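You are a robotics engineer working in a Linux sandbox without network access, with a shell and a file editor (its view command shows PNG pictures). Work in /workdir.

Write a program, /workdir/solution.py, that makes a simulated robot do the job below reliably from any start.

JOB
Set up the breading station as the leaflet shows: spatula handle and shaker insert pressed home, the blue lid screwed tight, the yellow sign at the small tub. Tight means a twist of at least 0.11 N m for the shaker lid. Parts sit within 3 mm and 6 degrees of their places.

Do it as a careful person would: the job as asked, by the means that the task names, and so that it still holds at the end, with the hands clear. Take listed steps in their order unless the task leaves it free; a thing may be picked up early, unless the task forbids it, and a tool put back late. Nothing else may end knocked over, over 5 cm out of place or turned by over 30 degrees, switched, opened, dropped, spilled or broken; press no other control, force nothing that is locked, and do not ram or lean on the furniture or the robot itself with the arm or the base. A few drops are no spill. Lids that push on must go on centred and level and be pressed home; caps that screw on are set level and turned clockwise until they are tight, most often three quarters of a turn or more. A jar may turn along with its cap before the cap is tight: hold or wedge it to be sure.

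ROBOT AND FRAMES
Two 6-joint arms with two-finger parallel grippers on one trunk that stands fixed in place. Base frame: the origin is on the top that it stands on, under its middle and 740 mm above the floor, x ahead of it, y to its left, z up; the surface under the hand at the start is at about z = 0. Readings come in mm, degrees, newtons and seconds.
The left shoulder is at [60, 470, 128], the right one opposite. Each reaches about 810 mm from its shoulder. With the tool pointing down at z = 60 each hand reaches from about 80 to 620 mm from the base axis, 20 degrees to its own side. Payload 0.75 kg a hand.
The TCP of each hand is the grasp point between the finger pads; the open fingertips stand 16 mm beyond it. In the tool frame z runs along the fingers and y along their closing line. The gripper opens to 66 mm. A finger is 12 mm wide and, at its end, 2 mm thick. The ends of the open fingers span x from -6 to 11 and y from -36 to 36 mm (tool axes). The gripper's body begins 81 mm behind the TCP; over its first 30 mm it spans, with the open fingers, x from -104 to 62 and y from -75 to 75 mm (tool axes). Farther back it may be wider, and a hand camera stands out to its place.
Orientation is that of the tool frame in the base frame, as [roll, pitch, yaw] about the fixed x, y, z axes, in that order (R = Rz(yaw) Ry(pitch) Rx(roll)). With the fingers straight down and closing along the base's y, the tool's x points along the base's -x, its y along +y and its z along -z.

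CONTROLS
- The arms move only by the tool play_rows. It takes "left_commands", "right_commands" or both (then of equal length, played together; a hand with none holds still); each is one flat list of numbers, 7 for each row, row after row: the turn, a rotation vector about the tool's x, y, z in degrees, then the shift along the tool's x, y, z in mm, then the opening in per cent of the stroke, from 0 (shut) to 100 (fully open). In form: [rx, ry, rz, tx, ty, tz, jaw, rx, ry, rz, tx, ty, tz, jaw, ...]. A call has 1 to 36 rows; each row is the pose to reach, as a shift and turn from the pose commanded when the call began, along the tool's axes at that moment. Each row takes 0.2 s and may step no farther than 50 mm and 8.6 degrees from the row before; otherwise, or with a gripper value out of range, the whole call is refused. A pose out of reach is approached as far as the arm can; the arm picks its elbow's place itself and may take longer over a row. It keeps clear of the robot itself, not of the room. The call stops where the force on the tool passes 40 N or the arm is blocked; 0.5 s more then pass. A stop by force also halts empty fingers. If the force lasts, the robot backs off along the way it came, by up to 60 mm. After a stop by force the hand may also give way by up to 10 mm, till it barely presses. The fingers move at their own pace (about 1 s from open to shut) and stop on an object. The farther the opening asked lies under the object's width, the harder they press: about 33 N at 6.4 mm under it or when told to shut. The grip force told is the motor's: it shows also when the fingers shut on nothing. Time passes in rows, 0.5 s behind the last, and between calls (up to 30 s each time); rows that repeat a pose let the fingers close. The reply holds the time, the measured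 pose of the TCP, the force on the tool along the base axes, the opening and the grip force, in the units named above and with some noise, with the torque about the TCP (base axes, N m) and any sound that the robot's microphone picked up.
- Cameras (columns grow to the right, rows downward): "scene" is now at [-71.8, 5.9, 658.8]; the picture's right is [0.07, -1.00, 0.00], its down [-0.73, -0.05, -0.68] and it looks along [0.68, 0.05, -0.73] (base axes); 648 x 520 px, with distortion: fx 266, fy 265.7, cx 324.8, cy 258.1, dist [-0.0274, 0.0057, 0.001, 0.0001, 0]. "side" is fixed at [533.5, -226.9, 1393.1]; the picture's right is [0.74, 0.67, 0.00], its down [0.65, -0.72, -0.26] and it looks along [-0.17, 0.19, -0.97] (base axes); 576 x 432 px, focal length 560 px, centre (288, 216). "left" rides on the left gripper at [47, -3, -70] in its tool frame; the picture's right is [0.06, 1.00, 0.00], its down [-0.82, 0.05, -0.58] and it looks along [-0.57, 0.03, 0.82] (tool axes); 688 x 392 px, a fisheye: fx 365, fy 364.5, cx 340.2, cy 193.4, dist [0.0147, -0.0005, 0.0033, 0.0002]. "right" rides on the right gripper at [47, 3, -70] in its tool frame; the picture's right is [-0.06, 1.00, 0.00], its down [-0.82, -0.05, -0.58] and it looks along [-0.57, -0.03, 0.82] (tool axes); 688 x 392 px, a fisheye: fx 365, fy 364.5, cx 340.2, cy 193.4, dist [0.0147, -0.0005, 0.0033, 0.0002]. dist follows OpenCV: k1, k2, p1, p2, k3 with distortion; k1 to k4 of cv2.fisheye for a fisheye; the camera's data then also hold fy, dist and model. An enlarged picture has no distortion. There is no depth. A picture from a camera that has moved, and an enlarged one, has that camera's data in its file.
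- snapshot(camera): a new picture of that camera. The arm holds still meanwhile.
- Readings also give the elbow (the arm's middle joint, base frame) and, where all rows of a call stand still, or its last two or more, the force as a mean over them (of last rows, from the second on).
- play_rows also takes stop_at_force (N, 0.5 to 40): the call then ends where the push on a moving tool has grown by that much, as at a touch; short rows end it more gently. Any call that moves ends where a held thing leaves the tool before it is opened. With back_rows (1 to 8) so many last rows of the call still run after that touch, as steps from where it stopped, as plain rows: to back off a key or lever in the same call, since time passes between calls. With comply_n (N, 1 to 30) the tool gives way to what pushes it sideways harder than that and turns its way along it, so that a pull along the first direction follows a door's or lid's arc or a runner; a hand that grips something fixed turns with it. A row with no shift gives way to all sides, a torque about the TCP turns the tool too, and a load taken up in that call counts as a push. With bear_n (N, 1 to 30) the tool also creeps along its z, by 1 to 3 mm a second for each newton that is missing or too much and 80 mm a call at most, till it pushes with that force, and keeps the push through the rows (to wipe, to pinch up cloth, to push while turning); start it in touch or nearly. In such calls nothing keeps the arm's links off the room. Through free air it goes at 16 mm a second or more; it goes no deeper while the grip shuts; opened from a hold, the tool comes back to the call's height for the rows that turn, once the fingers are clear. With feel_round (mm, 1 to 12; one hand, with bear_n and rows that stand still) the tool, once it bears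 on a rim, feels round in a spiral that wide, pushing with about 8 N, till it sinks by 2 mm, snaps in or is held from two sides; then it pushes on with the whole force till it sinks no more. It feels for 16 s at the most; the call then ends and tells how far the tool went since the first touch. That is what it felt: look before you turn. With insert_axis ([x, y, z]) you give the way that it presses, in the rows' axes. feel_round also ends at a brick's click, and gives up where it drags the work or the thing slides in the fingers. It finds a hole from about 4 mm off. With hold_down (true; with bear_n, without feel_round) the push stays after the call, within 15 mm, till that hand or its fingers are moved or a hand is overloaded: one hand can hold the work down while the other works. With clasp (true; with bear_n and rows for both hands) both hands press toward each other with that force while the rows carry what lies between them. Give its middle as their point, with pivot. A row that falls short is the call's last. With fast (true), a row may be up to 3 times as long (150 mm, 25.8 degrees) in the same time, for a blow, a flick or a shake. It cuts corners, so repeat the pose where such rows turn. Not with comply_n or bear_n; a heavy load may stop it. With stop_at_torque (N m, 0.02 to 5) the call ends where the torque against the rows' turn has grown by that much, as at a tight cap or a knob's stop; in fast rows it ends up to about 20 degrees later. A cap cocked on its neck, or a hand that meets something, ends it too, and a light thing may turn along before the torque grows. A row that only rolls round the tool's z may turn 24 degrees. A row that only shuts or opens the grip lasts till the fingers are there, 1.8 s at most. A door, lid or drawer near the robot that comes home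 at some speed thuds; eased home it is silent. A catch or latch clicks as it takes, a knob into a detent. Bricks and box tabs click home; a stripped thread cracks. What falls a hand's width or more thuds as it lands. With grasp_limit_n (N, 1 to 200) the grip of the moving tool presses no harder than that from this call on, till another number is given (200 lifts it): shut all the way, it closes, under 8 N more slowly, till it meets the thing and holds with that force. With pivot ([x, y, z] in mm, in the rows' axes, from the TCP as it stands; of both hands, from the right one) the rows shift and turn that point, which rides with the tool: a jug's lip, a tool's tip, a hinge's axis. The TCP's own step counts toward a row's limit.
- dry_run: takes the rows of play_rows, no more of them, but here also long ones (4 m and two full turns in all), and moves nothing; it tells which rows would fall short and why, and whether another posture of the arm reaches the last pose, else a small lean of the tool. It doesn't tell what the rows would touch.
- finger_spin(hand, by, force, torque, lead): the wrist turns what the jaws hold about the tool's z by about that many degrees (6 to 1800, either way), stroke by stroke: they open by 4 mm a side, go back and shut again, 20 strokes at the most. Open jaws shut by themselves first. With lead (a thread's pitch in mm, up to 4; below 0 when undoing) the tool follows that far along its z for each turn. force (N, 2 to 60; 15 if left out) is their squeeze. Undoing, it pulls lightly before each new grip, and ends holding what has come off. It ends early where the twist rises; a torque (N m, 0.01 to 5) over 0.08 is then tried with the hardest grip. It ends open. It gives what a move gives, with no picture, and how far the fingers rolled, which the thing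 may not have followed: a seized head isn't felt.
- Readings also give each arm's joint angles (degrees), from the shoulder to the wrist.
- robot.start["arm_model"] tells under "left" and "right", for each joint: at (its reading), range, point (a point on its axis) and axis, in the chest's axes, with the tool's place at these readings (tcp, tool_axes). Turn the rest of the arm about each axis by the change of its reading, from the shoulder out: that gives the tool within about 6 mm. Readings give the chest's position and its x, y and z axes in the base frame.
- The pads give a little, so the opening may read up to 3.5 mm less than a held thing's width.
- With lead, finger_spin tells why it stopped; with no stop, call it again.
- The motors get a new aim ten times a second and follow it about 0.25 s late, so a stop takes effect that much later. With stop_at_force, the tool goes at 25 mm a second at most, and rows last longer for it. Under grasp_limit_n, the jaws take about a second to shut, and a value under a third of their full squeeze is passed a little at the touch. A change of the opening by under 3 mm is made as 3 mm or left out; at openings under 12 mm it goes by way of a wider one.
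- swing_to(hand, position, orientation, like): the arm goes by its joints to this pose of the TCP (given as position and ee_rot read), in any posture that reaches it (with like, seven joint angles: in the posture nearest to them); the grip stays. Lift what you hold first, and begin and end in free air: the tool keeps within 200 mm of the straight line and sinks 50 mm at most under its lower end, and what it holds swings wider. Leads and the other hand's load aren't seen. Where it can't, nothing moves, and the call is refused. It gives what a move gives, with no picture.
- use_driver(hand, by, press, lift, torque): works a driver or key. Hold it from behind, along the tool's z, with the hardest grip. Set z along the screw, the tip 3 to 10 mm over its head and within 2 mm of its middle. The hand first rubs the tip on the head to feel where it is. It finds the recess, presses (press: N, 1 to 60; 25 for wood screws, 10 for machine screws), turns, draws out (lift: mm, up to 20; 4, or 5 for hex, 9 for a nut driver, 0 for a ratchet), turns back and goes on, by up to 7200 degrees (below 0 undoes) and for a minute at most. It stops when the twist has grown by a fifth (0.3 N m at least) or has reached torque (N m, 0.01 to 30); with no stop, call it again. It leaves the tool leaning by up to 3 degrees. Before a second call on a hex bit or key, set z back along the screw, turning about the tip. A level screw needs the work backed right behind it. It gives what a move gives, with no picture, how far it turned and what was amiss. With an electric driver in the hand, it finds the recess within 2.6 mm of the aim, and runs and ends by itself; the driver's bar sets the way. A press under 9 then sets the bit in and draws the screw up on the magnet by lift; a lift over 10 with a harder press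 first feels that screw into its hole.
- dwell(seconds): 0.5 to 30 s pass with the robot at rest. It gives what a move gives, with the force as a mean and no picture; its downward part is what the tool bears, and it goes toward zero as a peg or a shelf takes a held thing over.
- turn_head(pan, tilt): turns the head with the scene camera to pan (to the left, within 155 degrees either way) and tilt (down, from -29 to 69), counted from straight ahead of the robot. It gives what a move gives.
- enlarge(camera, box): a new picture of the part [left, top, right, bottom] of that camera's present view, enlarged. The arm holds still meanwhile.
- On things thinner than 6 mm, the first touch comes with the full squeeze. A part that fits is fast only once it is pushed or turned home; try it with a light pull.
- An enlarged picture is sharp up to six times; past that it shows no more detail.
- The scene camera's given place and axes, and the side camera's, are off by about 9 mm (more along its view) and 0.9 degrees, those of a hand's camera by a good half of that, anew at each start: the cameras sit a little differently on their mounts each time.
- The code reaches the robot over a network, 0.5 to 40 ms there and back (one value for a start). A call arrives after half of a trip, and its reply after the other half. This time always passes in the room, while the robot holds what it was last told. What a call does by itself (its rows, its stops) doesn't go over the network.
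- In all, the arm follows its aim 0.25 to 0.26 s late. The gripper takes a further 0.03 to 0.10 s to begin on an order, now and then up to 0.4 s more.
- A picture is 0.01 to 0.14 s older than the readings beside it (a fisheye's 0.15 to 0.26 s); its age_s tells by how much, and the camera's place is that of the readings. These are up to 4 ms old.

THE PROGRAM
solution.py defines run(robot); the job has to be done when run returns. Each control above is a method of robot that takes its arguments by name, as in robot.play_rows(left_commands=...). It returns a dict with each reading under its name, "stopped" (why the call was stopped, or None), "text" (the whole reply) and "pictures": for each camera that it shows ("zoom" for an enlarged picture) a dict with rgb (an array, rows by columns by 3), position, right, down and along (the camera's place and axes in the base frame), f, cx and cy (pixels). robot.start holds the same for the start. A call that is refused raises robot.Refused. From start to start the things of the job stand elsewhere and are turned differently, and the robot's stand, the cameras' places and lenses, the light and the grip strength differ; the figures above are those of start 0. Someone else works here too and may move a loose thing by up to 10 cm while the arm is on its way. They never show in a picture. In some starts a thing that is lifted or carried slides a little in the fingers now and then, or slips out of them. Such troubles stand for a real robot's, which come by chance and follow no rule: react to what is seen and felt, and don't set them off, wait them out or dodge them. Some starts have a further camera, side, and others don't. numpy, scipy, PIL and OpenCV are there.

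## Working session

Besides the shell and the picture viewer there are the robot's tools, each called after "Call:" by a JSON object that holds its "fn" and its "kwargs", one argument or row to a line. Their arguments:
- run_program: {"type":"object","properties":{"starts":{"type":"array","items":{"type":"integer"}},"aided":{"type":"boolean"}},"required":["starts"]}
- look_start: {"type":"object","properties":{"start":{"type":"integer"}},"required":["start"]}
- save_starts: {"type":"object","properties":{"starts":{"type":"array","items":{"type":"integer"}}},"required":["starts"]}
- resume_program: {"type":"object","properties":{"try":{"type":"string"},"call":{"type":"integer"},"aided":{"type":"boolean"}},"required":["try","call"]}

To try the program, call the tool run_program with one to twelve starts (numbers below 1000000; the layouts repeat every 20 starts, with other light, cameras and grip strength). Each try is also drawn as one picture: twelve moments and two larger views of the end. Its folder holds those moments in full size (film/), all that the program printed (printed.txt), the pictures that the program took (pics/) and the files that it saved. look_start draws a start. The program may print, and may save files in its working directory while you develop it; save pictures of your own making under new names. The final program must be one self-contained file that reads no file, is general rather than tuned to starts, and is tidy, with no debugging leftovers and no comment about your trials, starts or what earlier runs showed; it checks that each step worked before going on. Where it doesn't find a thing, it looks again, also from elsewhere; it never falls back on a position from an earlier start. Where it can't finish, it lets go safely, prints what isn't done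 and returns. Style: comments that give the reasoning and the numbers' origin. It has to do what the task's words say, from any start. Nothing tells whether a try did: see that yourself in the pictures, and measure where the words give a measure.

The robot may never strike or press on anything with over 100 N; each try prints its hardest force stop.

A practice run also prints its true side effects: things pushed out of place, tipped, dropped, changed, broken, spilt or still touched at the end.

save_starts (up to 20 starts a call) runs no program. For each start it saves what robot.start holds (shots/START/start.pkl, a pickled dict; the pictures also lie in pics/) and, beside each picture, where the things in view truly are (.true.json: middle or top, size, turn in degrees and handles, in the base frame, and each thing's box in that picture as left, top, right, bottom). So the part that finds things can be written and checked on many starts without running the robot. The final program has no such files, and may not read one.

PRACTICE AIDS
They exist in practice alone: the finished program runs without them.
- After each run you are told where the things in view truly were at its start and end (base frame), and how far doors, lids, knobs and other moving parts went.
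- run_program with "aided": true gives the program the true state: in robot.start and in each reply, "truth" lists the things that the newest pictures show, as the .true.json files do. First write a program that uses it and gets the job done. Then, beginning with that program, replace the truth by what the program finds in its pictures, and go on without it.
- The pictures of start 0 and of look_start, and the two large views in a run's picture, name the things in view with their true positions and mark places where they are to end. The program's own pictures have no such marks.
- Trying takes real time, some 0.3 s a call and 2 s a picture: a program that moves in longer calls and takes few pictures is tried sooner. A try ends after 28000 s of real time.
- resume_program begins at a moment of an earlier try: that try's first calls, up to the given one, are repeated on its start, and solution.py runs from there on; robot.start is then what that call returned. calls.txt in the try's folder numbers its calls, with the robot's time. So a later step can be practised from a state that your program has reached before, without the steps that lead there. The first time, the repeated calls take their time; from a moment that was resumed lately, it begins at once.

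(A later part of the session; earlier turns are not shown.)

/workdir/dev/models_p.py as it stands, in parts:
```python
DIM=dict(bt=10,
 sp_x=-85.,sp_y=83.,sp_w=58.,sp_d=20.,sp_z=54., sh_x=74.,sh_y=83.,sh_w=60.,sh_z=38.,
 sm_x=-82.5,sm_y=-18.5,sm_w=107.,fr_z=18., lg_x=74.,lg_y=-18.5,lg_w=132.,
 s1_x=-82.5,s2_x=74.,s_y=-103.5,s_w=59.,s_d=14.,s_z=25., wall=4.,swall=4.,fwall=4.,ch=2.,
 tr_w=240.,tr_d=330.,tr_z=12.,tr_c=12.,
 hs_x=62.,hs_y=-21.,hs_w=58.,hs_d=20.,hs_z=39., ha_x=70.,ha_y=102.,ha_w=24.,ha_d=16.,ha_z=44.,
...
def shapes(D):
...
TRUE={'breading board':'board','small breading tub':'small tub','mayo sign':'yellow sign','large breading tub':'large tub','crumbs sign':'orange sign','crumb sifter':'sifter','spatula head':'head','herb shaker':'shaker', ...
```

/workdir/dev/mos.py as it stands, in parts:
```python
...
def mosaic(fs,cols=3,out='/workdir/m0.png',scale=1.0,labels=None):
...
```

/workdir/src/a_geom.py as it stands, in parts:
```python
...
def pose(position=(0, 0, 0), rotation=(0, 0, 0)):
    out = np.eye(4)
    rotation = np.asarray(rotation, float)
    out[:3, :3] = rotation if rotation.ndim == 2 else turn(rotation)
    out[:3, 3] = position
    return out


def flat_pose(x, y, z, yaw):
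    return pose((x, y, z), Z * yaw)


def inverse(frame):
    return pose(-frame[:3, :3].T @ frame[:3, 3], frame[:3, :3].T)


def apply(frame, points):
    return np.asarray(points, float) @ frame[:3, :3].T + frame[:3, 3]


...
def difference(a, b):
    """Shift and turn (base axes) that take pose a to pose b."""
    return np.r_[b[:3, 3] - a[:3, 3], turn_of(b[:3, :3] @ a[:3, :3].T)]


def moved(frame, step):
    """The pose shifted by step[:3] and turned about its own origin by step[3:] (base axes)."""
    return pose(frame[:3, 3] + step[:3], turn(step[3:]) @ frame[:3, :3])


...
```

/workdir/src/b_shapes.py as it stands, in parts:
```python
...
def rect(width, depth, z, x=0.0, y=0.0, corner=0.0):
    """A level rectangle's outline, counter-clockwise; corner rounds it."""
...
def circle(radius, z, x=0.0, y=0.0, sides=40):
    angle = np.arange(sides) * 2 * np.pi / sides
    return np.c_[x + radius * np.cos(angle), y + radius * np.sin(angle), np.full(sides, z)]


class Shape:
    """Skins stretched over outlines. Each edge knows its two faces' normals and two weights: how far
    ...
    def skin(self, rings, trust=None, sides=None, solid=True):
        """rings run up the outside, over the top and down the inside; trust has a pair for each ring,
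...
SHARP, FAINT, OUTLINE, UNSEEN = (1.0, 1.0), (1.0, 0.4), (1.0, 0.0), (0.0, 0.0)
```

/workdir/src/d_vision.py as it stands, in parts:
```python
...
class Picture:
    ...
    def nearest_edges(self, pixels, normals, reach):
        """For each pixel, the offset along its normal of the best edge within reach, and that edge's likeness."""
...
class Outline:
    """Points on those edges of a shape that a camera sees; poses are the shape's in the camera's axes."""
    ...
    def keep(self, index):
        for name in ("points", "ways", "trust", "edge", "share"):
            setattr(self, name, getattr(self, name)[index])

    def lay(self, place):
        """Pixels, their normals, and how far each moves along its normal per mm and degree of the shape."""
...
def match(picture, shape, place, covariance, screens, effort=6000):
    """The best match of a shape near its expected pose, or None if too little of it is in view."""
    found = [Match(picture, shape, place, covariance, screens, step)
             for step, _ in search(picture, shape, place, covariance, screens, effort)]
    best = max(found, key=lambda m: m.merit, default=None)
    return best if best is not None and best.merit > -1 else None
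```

View /workdir/m0.png

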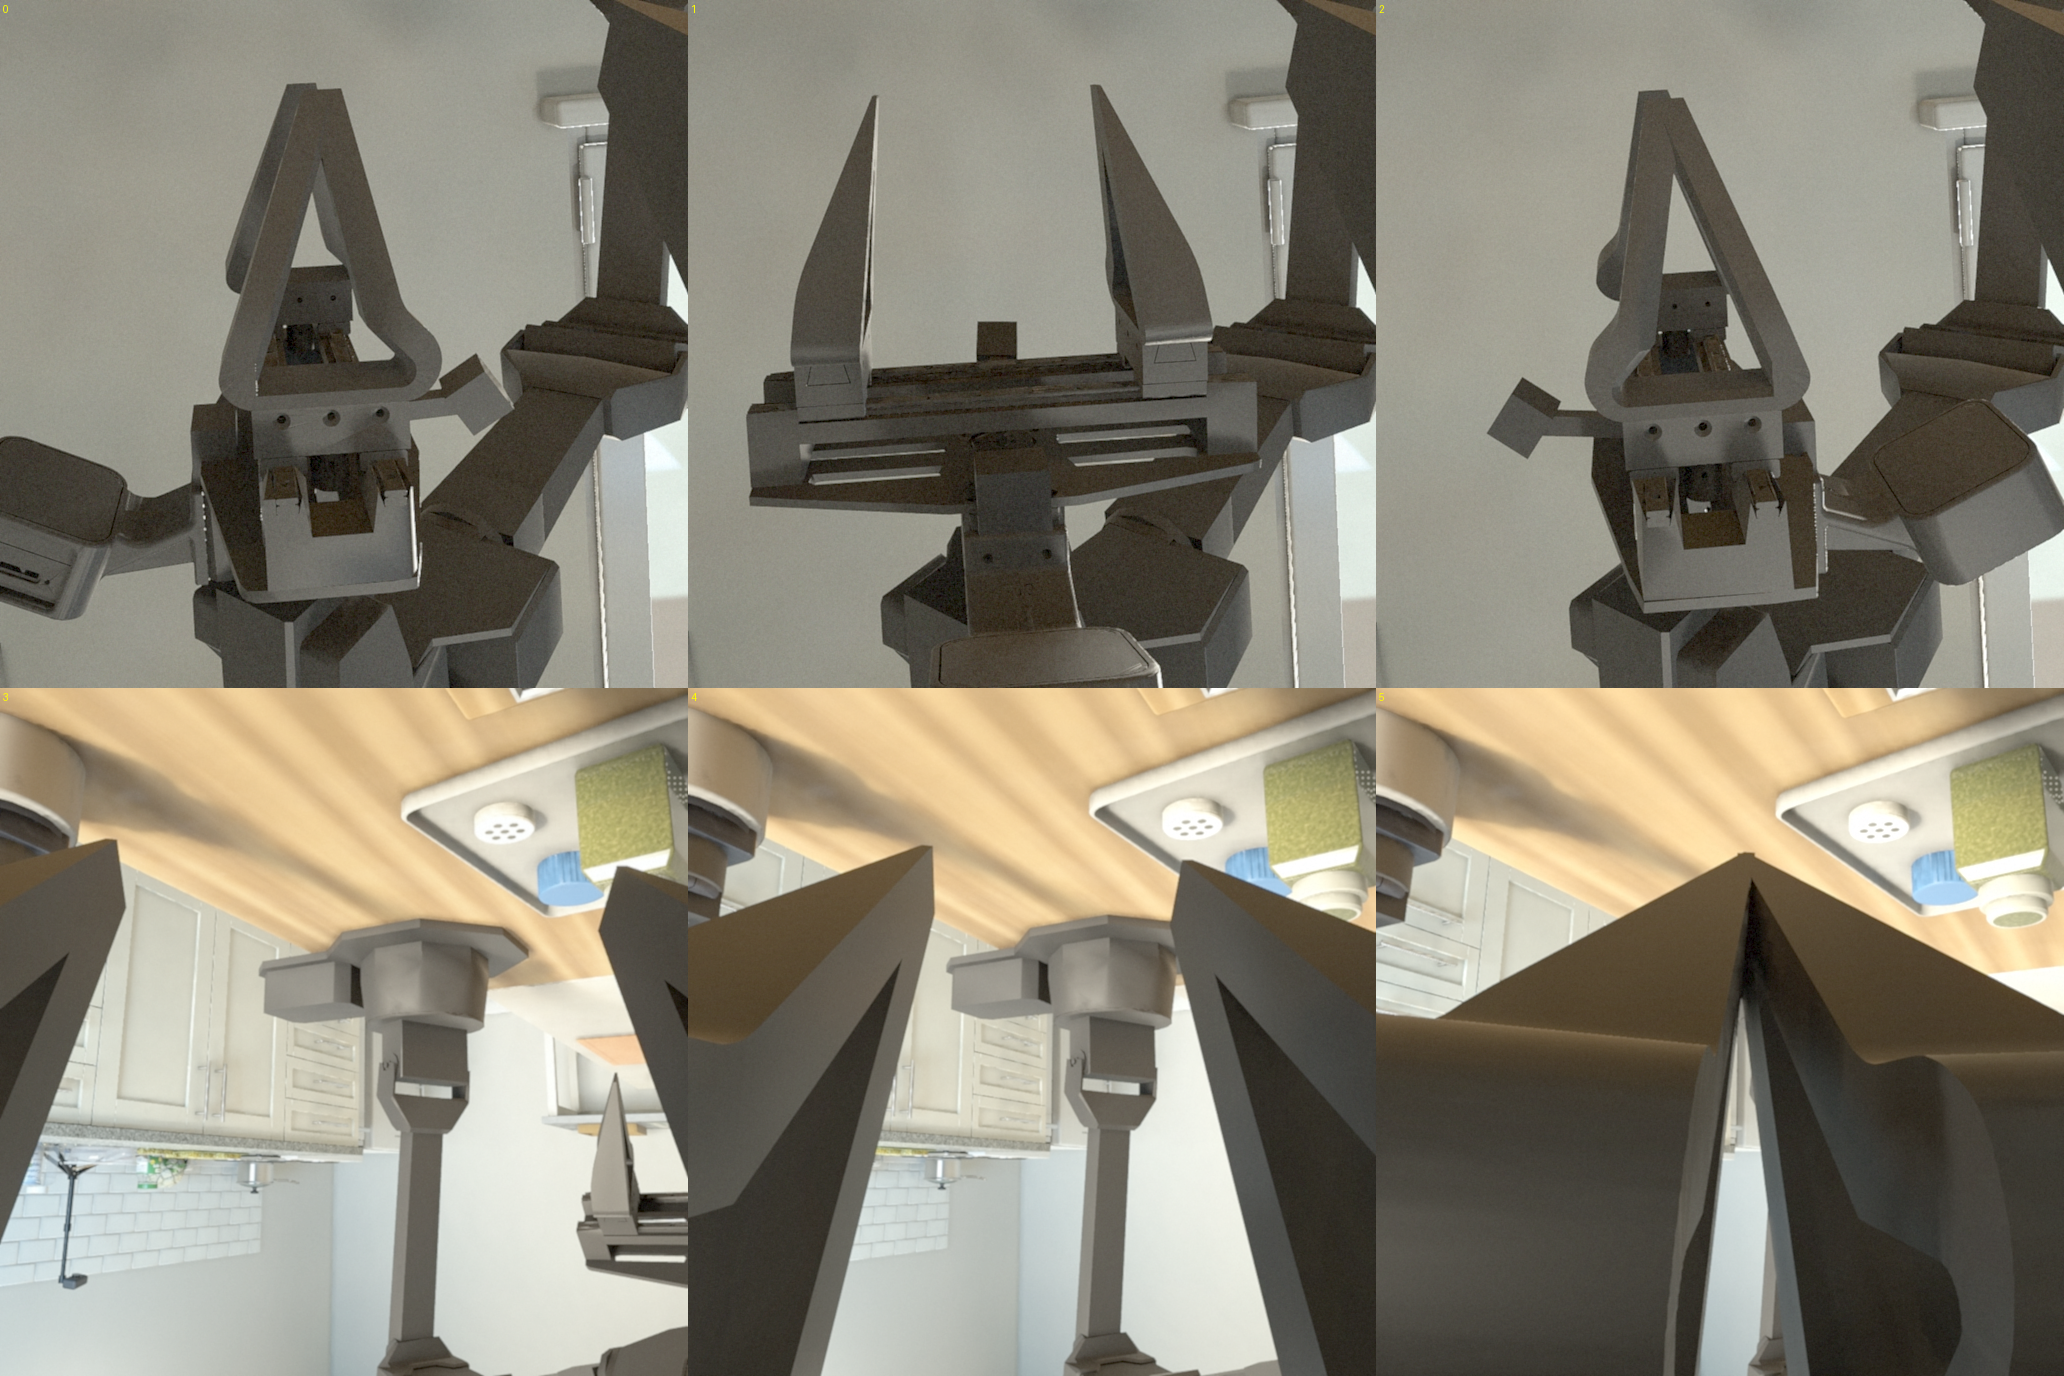

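```bash
cd /workdir; cat >> dev/models_p.py <<'E'
DIM.update(g_xl=-3.5,g_xh=4.5,g_t=2.,g_y0=0.,g_xl2=-15.5,g_xh2=17.5,g_yi2=1.3,g_yo2=17.)
def fingers(D,width):
    g=type('D',(),D); s=Shape()
    tab=[(-66,-23,27,2,22),(-50,-21,29,2,22),(-41,-19,21,1.7,21),(-28,g.g_xl2,g.g_xh2,g.g_yi2,g.g_yo2),(16,g.g_xl,g.g_xh,g.g_y0,g.g_t)]
    for sg in (1,-1):
        s.skin([rect(xh-xl,yo-yi,z,(xh+xl)/2,sg*(width/2+(yi+yo)/2)) for z,xl,xh,yi,yo in tab],[UNSEEN]*4+[OUTLINE],[UNSEEN]*3+[OUTLINE])
    return s
E
cat > dev/bundle.py <<'E'
import pickle,sys,time,json
import scipy.sparse as sp, scipy.sparse.linalg as sl
for f in ['src/a_geom.py','src/b_shapes.py','src/d_vision.py','dev/models_p.py']: exec(open('/workdir/'+f).read())
np.set_printoptions(suppress=True,linewidth=170,precision=2)
def read_pose(r,h): return pose(r[h+'_position'],Rotation.from_euler('xyz',r[h+'_ee_rot'],degrees=True).as_matrix())
MOUNT={'left':pose([47.3,-2.7,-70.3],Rotation.from_matrix([[.059,-.817,-.574],[.998,.048,.034],[0,-.575,.818]]).as_matrix()),
       'right':pose([47.3,2.7,-70.3],Rotation.from_matrix([[-.061,-.817,-.574],[.998,-.05,-.034],[0,-.575,.818]]).as_matrix())}
def carry(d):
    C=np.eye(6); C[:3,3:]=-np.radians(np.cross(np.eye(3),d)); return C
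def rot6(R): C=np.zeros((6,6)); C[:3,:3]=C[3:,3:]=R[:3,:3]; return C
def views_of(run):
    L=pickle.load(open(f'/workdir/runs/{run}/log.pkl','rb')); out=[]; tr={}
    for i,(n,kw,r) in enumerate(L):
        if 'left_position' in r: last=r
        for t in r.get('truth',[]):
            if t['name'] in TRUE: tr[TRUE[t['name']]]=flat_pose(*t['centre'][:2],t['foot_top_z'][0],t['yaw'])
        if n in('snapshot','enlarge') and kw['camera']!='side':
            out.append(dict(run=run,i=i,cam=kw['camera'],zoom=n=='enlarge',data=list(r['pictures'].values())[0],read={k:v for k,v in last.items() if k not in('pictures','text','truth')}))
    return out,tr
def draw(data,ms):
    im=np.ascontiguousarray((255*(data['rgb']/255.)**0.7).astype(np.uint8)); im=cv2.resize(im,None,fx=2,fy=2,interpolation=cv2.INTER_CUBIC)
    for m,place in ms:
        px,n,_=m.outline.lay(place)
        for p,o,w in zip(px,m.offsets,m.weight):
            cv2.circle(im,tuple(np.rint((p*2+.5)*4).astype(int)),5,(0,255,0) if abs(o)<1 and w>0 else (255,0,255),-1,cv2.LINE_AA,2)
    return im
def screens_for(v,C,bodies,S,D,skip):
    f=[apply(inverse(C)@T,S[n].faces) for n,T in bodies.items() if n!=skip]
    if v['cam']!='scene' and skip!='fingers': f.append(apply(inverse(v.get('mount',MOUNT[v['cam']])),fingers(D,v['read'][v['cam']+'_grip_width']-2).faces))
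    return np.concatenate(f)
def locate(v,C,P,bodies,S,D,bs=(.5,.5,.5,.2,.2,.4),order=None,verbose=False):
    pic=Picture(v['data']); ms=[]
    cnt={n:Outline(pic,S[n],inverse(C)@T,screens_for(v,C,bodies,S,D,n),count=2000).trust.sum() for n,T in bodies.items()}
    for n in order or sorted(bodies,key=lambda n:-cnt[n]*(0.3 if 'tub' in n or 'tray' in n else 1)):
        if cnt[n]<25: continue
        T=bodies[n]; place=inverse(C)@T
        H=-rot6(C.T)@carry(T[:3,3]-C[:3,3])
        s=np.array(bs)*([1,1,1,6,6,3] if n in('head','handle') or 'sign' in n else 1)
        Rb=rot6(C.T)@np.diag(s**2)@rot6(C)
        m=match(pic,S[n],place,H@P@H.T+Rb,screens_for(v,C,bodies,S,D,n))
        if m is None: continue
        if verbose: print('   ',n,round(m.quality,2),round(m.surprise,1),m.count)
        if m.quality<0.45: continue
        ms.append((n,m,moved(place,m.step)))
        A=np.linalg.inv(np.eye(6)+m.information@(H@P@H.T+Rb))
        C=moved(C,P@H.T@A@m.evidence); P=P-P@H.T@A@m.information@H@P
    return C,P,ms
E
cat > dev/t5.py <<'E'
exec(open('/workdir/dev/bundle.py').read())
sys.path.insert(0,'/workdir/dev'); from mos import mosaic
S=shapes(DIM)
V,tr=views_of('006_start2'); ims=[]
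for v in [V[k] for k in [2,10,16,26,30,36,38,44,48]]:
    t=time.time(); pic=Picture(v['data']); C=pic.stated
    P=np.diag([7,7,7,2.5,2.5,2.5])**2
    C2,P,ms=locate(v,C,P,tr,S,DIM)
    print(v['i'],v['cam'],v['zoom'],difference(C,C2),[(n,round(m.quality,2)) for n,m,_ in ms],round(time.time()-t,1),round(pic.grain,4))
    ims.append(draw(v['data'],[(m,p) for n,m,p in ms]))
mosaic(ims,3,scale=.42)
E
python3 dev/t5.py
```

```text
10 right True [-0.89  3.24 -9.29 -1.22 -1.81 -3.68] [('lid', 0.81), ('shaker', 0.64), ('utensil tray', 0.66)] 0.9 0.006
30 right True [ 2.55  0.66 -6.88  1.98 -0.26 -1.36] [('shaker', 0.6), ('sifter', 0.49), ('utensil tray', 0.97)] 0.9 0.0076
45 right True [ 3.79  3.42 -7.29  0.51 -0.55 -3.27] [('head', 0.81), ('sifter', 0.76), ('utensil tray', 0.59), ('handle', 0.94)] 0.9 0.0064
70 right True [ 1.49  3.53 -8.    0.24  1.69 -3.52] [('sifter', 0.62), ('board', 0.78)] 0.5 0.0072
80 right True [ 4.17  2.07 -9.29  0.31 -0.02 -3.42] [('board', 0.69)] 0.5 0.0085
98 left True [-4.25  0.25  4.07  3.39 -2.14 -2.75] [('small tub', 0.68), ('tub tray', 0.8), ('large tub', 0.62), ('orange sign', 0.74)] 1.0 0.0053
103 left True [-8.26  6.67 11.91  4.75 -0.25 -2.67] [('small tub', 0.57), ('tub tray', 0.52), ('yellow sign', 0.97), ('orange sign', 0.7)] 0.8 0.0059
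118 left True [-3.77 -2.28  3.39  1.97 -2.9  -4.16] [('yellow sign', 0.9), ('tub tray', 0.58), ('orange sign', 0.91)] 0.7 0.0057
128 left True [-4.26 -7.67  2.29  2.43 -2.24 -3.2 ] [('board', 0.8)] 0.4 0.0059
```

View /workdir/m0.png

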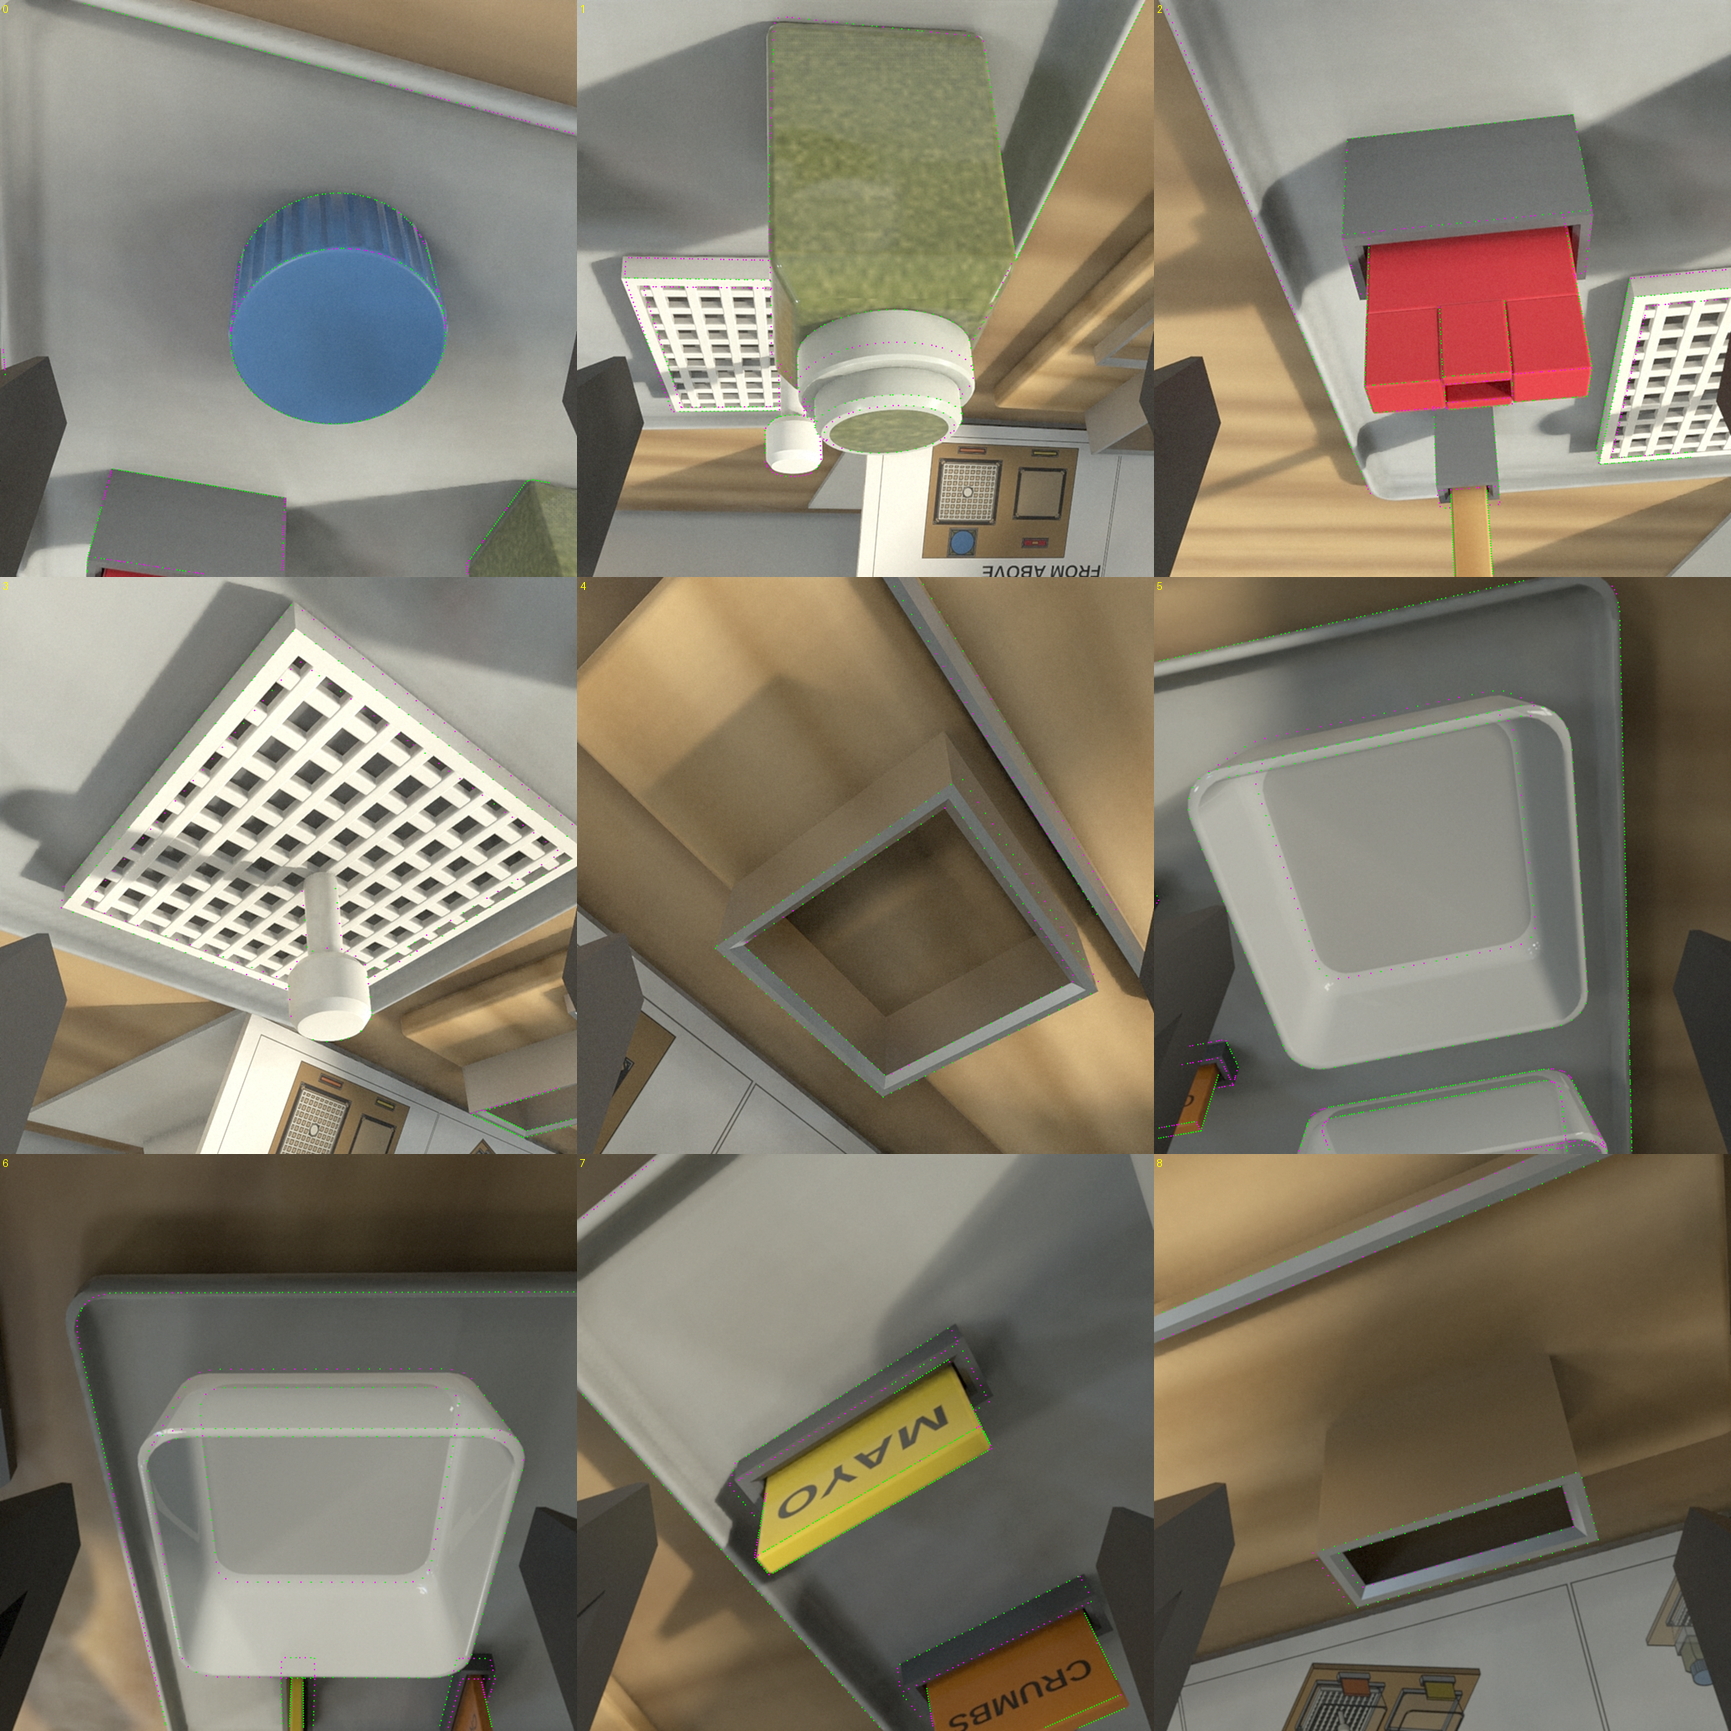

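```bash
cd /workdir; cat >> dev/models_p.py <<'E'
DIM.update(j_z2=66.5,j_z=56.,t1_b=94.,t2_b=119.,t1_f=82.,t2_f=107.,f_z=7.,f_r1=4.5,f_r2=10.,f_r3=8.)
import os
if os.path.exists('/workdir/dev/dim.json'): DIM.update(json.load(open('/workdir/dev/dim.json')))
E
cat > dev/ba_init.py <<'E'
exec(open('/workdir/dev/bundle.py').read())
cv2.setNumThreads(1)
S=shapes(DIM)
for run in sys.argv[1:]:
    V,tr=views_of(run); keep=[]; E=None; prev=None
    for v in V:
        if run.startswith('006') and v['i']>186: continue
        pic=Picture(v['data']); C=pic.stated
        if v['cam']=='scene':
            if not v['zoom']: continue
            P=np.diag([7,7,7,.7,.7,.7])**2 if E is None else np.diag([1.5,1.5,1.5,.1,.1,.1])**2
            C2,P,ms=locate(v,C if E is None else E,P,tr,S,DIM)
            E=C2
        elif v['zoom'] and prev is not None:
            C2,P,ms=locate(v,prev,np.diag([1.5,1.5,1.5,.4,.4,.4])**2,tr,S,DIM)
        else:
            C2,P,ms=locate(v,C,np.diag([7,7,7,2.5,2.5,2.5])**2,tr,S,DIM); prev=C2
        v['C']=C2; v['stated']=C; v['seen']={n:m.quality for n,m,_ in ms}
        if ms: keep.append(v)
    pickle.dump((keep,tr),open(f'/workdir/dev/v_{run}.pkl','wb'))
    print(run,len(V),len(keep))
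E
cat > dev/ba.py <<'E'
exec(open('/workdir/dev/bundle.py').read())
runs=['005_start0','005_start9','005_start12','005_start17','006_start2','006_start13']
FIX={'bt','sp_z','h_w','h_h','j_h','f_w','t1_w','t2_w','tr_c','t1_c','t2_c','t_fc','ch'} if len(sys.argv)<3 else {'bt','sp_z','h_h','j_h'}
keys=[k for k in DIM if k not in FIX and not k.startswith('g_')]
data={r:pickle.load(open(f'/workdir/dev/v_{r}.pkl','rb')) for r in runs}
B={r:dict(d[1]) for r,d in data.items()}
if os.path.exists('/workdir/dev/bodies.pkl'): B=pickle.load(open('/workdir/dev/bodies.pkl','rb'))
for reach_mm in eval(sys.argv[1]):
    S=shapes(DIM); dS={}
    for k in keys:
        S2=shapes({**DIM,k:DIM[k]+.01})
        for n in S:
            d=(S2[n].edges-S[n].edges)*100
            if np.abs(d).max()>1e-6: dS.setdefault(n,[]).append((keys.index(k),d))
    idx={}; N=len(keys)
    for r,(V,tr) in data.items():
        for key in [(r,n) for n in tr]+[(r,'scene')]+[(r,v['i']) for v in V if v['cam']!='scene']: idx[key]=N; N+=6
    A=np.zeros((N,N)); b=np.zeros(N); res={}
    A[np.arange(len(keys)),np.arange(len(keys))]+=1/1.5**2
    for r,(V,tr) in data.items():
        for n,T in tr.items():
            loose=n in('head','handle') or 'sign' in n
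            s=np.array([.35,.35,.05,.03,.03,.3]) if not loose else np.array([1,1,.1,2,2,1.5])
            i=idx[r,n]; A[i:i+6,i:i+6]+=np.diag(1/s**2); b[i:i+6]+=difference(B[r][n],T)/s**2
        for v in V:
            ci=idx[r,'scene' if v['cam']=='scene' else v['i']]; C=v['C']; pic=Picture(v['data'])
            A[ci:ci+6,ci:ci+6]+=np.diag(1/np.array([10,10,10,3,3,3.])**2)
            for n in v['seen']:
                T=B[r][n]; place=inverse(C)@T
                o=Outline(pic,S[n],place,screens_for(v,C,B[r],S,DIM,n),count=400)
                if len(o.points)<10: continue
                px,nm,mv=o.lay(place); ppm=np.linalg.norm(mv[:,:3],axis=1)
                reach=max(2.,reach_mm*np.median(ppm)); off,like=pic.nearest_edges(px,nm,reach)
                sc=np.hypot(.4,.15*ppm); w=o.trust*like/(1+(off/np.maximum(sc,reach/2.5))**2)**2/sc**2*.15*(1 if v['zoom'] else .4)
                cols=list(range(ci,ci+6))+list(range(idx[r,n],idx[r,n]+6)); J=[mv@(-rot6(C.T)@carry(T[:3,3]-C[:3,3])),mv@rot6(C.T)]
                for k,d in dS.get(n,[]):
                    dp=d[o.edge,0]*(1-o.share[:,None])+d[o.edge,1]*o.share[:,None]
                    J.append(((dp@place[:3,:3].T)*mv[:,:3]).sum(1)[:,None]); cols.append(k)
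                J=np.hstack(J); A[np.ix_(cols,cols)]+=(J.T*w)@J; b[cols]+=(J.T*w)@off
                res.setdefault(n,[]).append(np.sum(o.trust*like*np.exp(-.5*(off/(sc+.5))**2))/o.trust.sum())
    x=np.linalg.solve(A,b)
    for i,k in enumerate(keys): DIM[k]+=x[i]
    for r,(V,tr) in data.items():
        for n in tr: B[r][n]=moved(B[r][n],x[idx[r,n]:][:6])
        Cs=None
        for v in V:
            if v['cam']=='scene':
                if Cs is None: Cs=moved([u for u in V if u['cam']=='scene'][-1]['C'],x[idx[r,'scene']:][:6])
                v['C']=Cs
            else: v['C']=moved(v['C'],x[idx[r,v['i']]:][:6])
    print(reach_mm,np.abs(x[:len(keys)]).max().round(2),{n[:8]:round(float(np.mean(q)),2) for n,q in res.items()},flush=True)
sd=np.sqrt(np.diag(np.linalg.inv(A))[:len(keys)])
print(' '.join(f'{k}={DIM[k]:.1f}'+('?' if s>.3 else '') for k,s in zip(keys,sd)))
json.dump(DIM,open('/workdir/dev/dim.json','w')); pickle.dump(B,open('/workdir/dev/bodies.pkl','wb'))
for r in runs: pickle.dump(data[r],open(f'/workdir/dev/v_{r}.pkl','wb'))
E
export OMP_NUM_THREADS=1 OPENBLAS_NUM_THREADS=1
(python3 dev/ba_init.py 005_start0 005_start9 006_start2 & python3 dev/ba_init.py 005_start12 005_start17 006_start13; wait)
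python3 - <<'E'
import pickle
for r in ['005_start0','005_start9','005_start12','005_start17']:
    V,tr=pickle.load(open(f'/workdir/dev/v_{r}.pkl','rb'))
    s=[v for v in V if v['cam']=='scene']
    for v in s: v['C']=s[-1]['C']
    pickle.dump((V,tr),open(f'/workdir/dev/v_{r}.pkl','wb'))
E
```

```text
005_start0 52 51
005_start9 52 51
006_start2 87 73
005_start12 52 51
005_start17 52 51
006_start13 87 73
```

```bash
cd /workdir; time python3 dev/ba.py "[2,2,1.5,1.5,1,1,.7,.7]"
```

```text
Traceback (most recent call last):
  File "/workdir/dev/ba.py", line 41, in <module>
    x=np.linalg.solve(A,b)
numpy.linalg.LinAlgError: Singular matrix

real	0m22.821s
user	0m25.261s
sys	0m3.139s
```

```bash
cd /workdir; ls -la . src dev; cat src/a_geom.py
```

```text
.:
total 6420
drwxr-xr-x  8 agent agent    4096 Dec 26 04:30 .
drwxr-xr-x 22 root  root     4096 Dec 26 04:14 ..
drwxr-xr-x  2 agent agent    4096 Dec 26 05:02 dev
-rw-r--r--  1 agent agent 3964334 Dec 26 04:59 m0.png
-rw-r--r--  1 agent agent 2561292 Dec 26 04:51 m1.png
drwxr-xr-x  2 agent agent    4096 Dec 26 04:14 pics
drwxr-xr-x 12 agent agent    4096 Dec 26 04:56 runs
drwxr-xr-x 22 agent agent    4096 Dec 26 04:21 shots
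-rw-r--r--  1 agent agent    7838 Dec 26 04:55 solution.py
drwxr-xr-x  2 agent agent    4096 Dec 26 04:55 src
drwxr-xr-x  3 agent agent    4096 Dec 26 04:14 start0

dev:
total 317736
drwxr-xr-x 2 agent agent     4096 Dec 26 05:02 .
drwxr-xr-x 8 agent agent     4096 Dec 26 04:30 ..
-rw-r--r-- 1 agent agent     3508 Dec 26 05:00 ba.py
-rw-r--r-- 1 agent agent      941 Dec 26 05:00 ba_init.py
-rw-r--r-- 1 agent agent     3076 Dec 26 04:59 bundle.py
-rw-r--r-- 1 agent agent     4140 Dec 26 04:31 collect.py
-rw-r--r-- 1 agent agent     6457 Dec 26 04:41 collect2.py
-rw-r--r-- 1 agent agent     2679 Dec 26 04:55 collect3.py
-rw-r--r-- 1 agent agent     5158 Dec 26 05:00 models_p.py
-rw-r--r-- 1 agent agent      747 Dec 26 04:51 mos.py
-rw-r--r-- 1 agent agent      693 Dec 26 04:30 t1.py
-rw-r--r-- 1 agent agent      445 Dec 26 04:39 t2.py
-rw-r--r-- 1 agent agent     2546 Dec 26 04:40 t3.py
-rw-r--r-- 1 agent agent      982 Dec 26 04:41 t4.py
-rw-r--r-- 1 agent agent      552 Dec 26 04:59 t5.py
-rw-r--r-- 1 agent agent 43175196 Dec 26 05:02 v_005_start0.pkl
-rw-r--r-- 1 agent agent 43174660 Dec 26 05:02 v_005_start12.pkl
-rw-r--r-- 1 agent agent 43175005 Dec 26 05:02 v_005_start17.pkl
-rw-r--r-- 1 agent agent 43175049 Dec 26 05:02 v_005_start9.pkl
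-rw-r--r-- 1 agent agent 76288987 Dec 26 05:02 v_006_start13.pkl
-rw-r--r-- 1 agent agent 76288692 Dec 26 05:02 v_006_start2.pkl

src:
total 36
drwxr-xr-x 2 agent agent  4096 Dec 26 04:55 .
drwxr-xr-x 8 agent agent  4096 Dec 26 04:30 ..
-rw-r--r-- 1 agent agent  5159 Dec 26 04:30 a_geom.py
-rw-r--r-- 1 agent agent  3372 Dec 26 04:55 b_shapes.py
-rw-r--r-- 1 agent agent 15167 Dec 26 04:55 d_vision.py
import cv2
import numpy as np
from scipy.spatial.transform import Rotation

X, Y, Z = np.eye(3)


# ---------------------------------------------------------------------------------------------
# Poses are 4 x 4 matrices in mm; angles are in degrees.
# ---------------------------------------------------------------------------------------------

def unit(v):
    v = np.asarray(v, float)
    return v / np.maximum(np.linalg.norm(v, axis=-1, keepdims=True), 1e-12)


def turn(vector):
    """Rotation matrix of a rotation vector in degrees."""
    return cv2.Rodrigues(np.radians(np.asarray(vector, float)))[0]


def turn_of(matrix):
    return Rotation.from_matrix(matrix[:3, :3]).as_rotvec(degrees=True)


def pose(position=(0, 0, 0), rotation=(0, 0, 0)):
    out = np.eye(4)
    rotation = np.asarray(rotation, float)
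    out[:3, :3] = rotation if rotation.ndim == 2 else turn(rotation)
    out[:3, 3] = position
    return out


def flat_pose(x, y, z, yaw):
    return pose((x, y, z), Z * yaw)


def inverse(frame):
    return pose(-frame[:3, :3].T @ frame[:3, 3], frame[:3, :3].T)


def apply(frame, points):
    return np.asarray(points, float) @ frame[:3, :3].T + frame[:3, 3]


def shifted(frame, shift):
    return pose(frame[:3, 3] + shift, frame[:3, :3])


def yaw_of(frame):
    return np.degrees(np.arctan2(frame[1, 0], frame[0, 0]))


def tilt_of(frame):
    return np.degrees(np.arccos(np.clip(frame[2, 2], -1, 1)))


def wrap(angle, period=360.0):
    return (np.asarray(angle) + period / 2) % period - period / 2


def difference(a, b):
    """Shift and turn (base axes) that take pose a to pose b."""
    return np.r_[b[:3, 3] - a[:3, 3], turn_of(b[:3, :3] @ a[:3, :3].T)]


def moved(frame, step):
    """The pose shifted by step[:3] and turned about its own origin by step[3:] (base axes)."""
    return pose(frame[:3, 3] + step[:3], turn(step[3:]) @ frame[:3, :3])


def between(a, b, share):
    return moved(a, difference(a, b) * share)


def tool_down(position, yaw=0.0, lean=0.0):
    """Fingers down, the camera side facing away from the heading yaw; lean tips the fingers toward it."""
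    return pose(position, turn(Z * yaw) @ turn(Y * (180.0 - lean)))


class Kinematics:
    """One arm as six joints: heading, shoulder, elbow, forearm roll, wrist pitch, wrist roll."""

    def __init__(self, model, chest):
        real = [0, 1, 3, 4, 5, 6]  # the third entry of the readings is a placeholder
        points = np.array(model["point"], float)
        self.sign = np.where([1, 0, 0, 1, 0, 1], np.sign(model["axis"][0][2]), 1.0)
        self.limits = np.sort(np.array(model["range"], float)[real] * self.sign[:, None], axis=1)
        self.shoulder = points[1] + chest
        upper = points[3] - points[1]
        self.upper = np.linalg.norm(upper)
        self.crook = np.degrees(np.arccos(upper[2] / self.upper))
        heading = turn(Z * model["at"][0] * self.sign[0]) @ X
        self.crook = np.copysign(self.crook, upper @ heading) - model["at"][1]
        self.fore = np.linalg.norm(points[5] - points[3])
        self.hand = np.linalg.norm(np.array(model["tcp"]) - points[5])

    def chain(self, q):
        """Tool pose, and a point on each joint's axis with that axis."""
        heading = turn(Z * q[0])
        elbow = self.shoulder + heading @ turn(Y * (q[1] + self.crook)) @ Z * self.upper
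        fore = heading @ turn(Y * (q[1] + q[2] - 90))
        wrist = elbow + fore[:, 0] * self.fore
        rolled = fore @ turn(X * q[3])
        hand = rolled @ turn(Y * q[4]) @ turn(X * q[5])
        tool = pose(wrist + hand[:, 0] * self.hand, np.c_[-hand[:, 2], hand[:, 1], hand[:, 0]])
        points = np.array([self.shoulder, self.shoulder, elbow, wrist, wrist, wrist])
        axes = np.array([Z, heading[:, 1], heading[:, 1], fore[:, 0], rolled[:, 1], hand[:, 0]])
        return tool, points, axes

    def tool(self, q):
        return self.chain(q)[0]

    def jacobian(self, q):
        """Tool shift (mm) and turn (degrees) for one degree of each joint."""
        tool, points, axes = self.chain(q)
        return np.r_[np.radians(np.cross(axes, tool[:3, 3] - points)).T, axes.T]

    def joints(self, tool):
        """Joint angles with the elbow up and the wrist bent forward, or None beyond the arm's length."""
        wrist = tool[:3, 3] - tool[:3, 2] * self.hand - self.shoulder
        span = np.linalg.norm(wrist)
        if not 50 < span < self.upper + self.fore:
            return None
        at_shoulder = np.arccos((self.upper ** 2 + span ** 2 - self.fore ** 2) / (2 * self.upper * span))
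        at_elbow = np.arccos((self.upper ** 2 + self.fore ** 2 - span ** 2) / (2 * self.upper * self.fore))
        q0 = np.degrees(np.arctan2(wrist[1], wrist[0]))
        q1 = np.degrees(np.arccos(wrist[2] / span) - at_shoulder) - self.crook
        q2 = 180 - np.degrees(at_elbow) + self.crook
        m = (turn(Z * q0) @ turn(Y * (q1 + q2 - 90))).T @ np.c_[tool[:3, 2], tool[:3, 1], -tool[:3, 0]]
        wrist_angles = [np.arctan2(m[1, 0], -m[2, 0]), np.arccos(np.clip(m[0, 0], -1, 1)),
                        np.arctan2(m[0, 1], m[0, 2])]
        return np.r_[q0, q1, q2, np.degrees(wrist_angles)]
```

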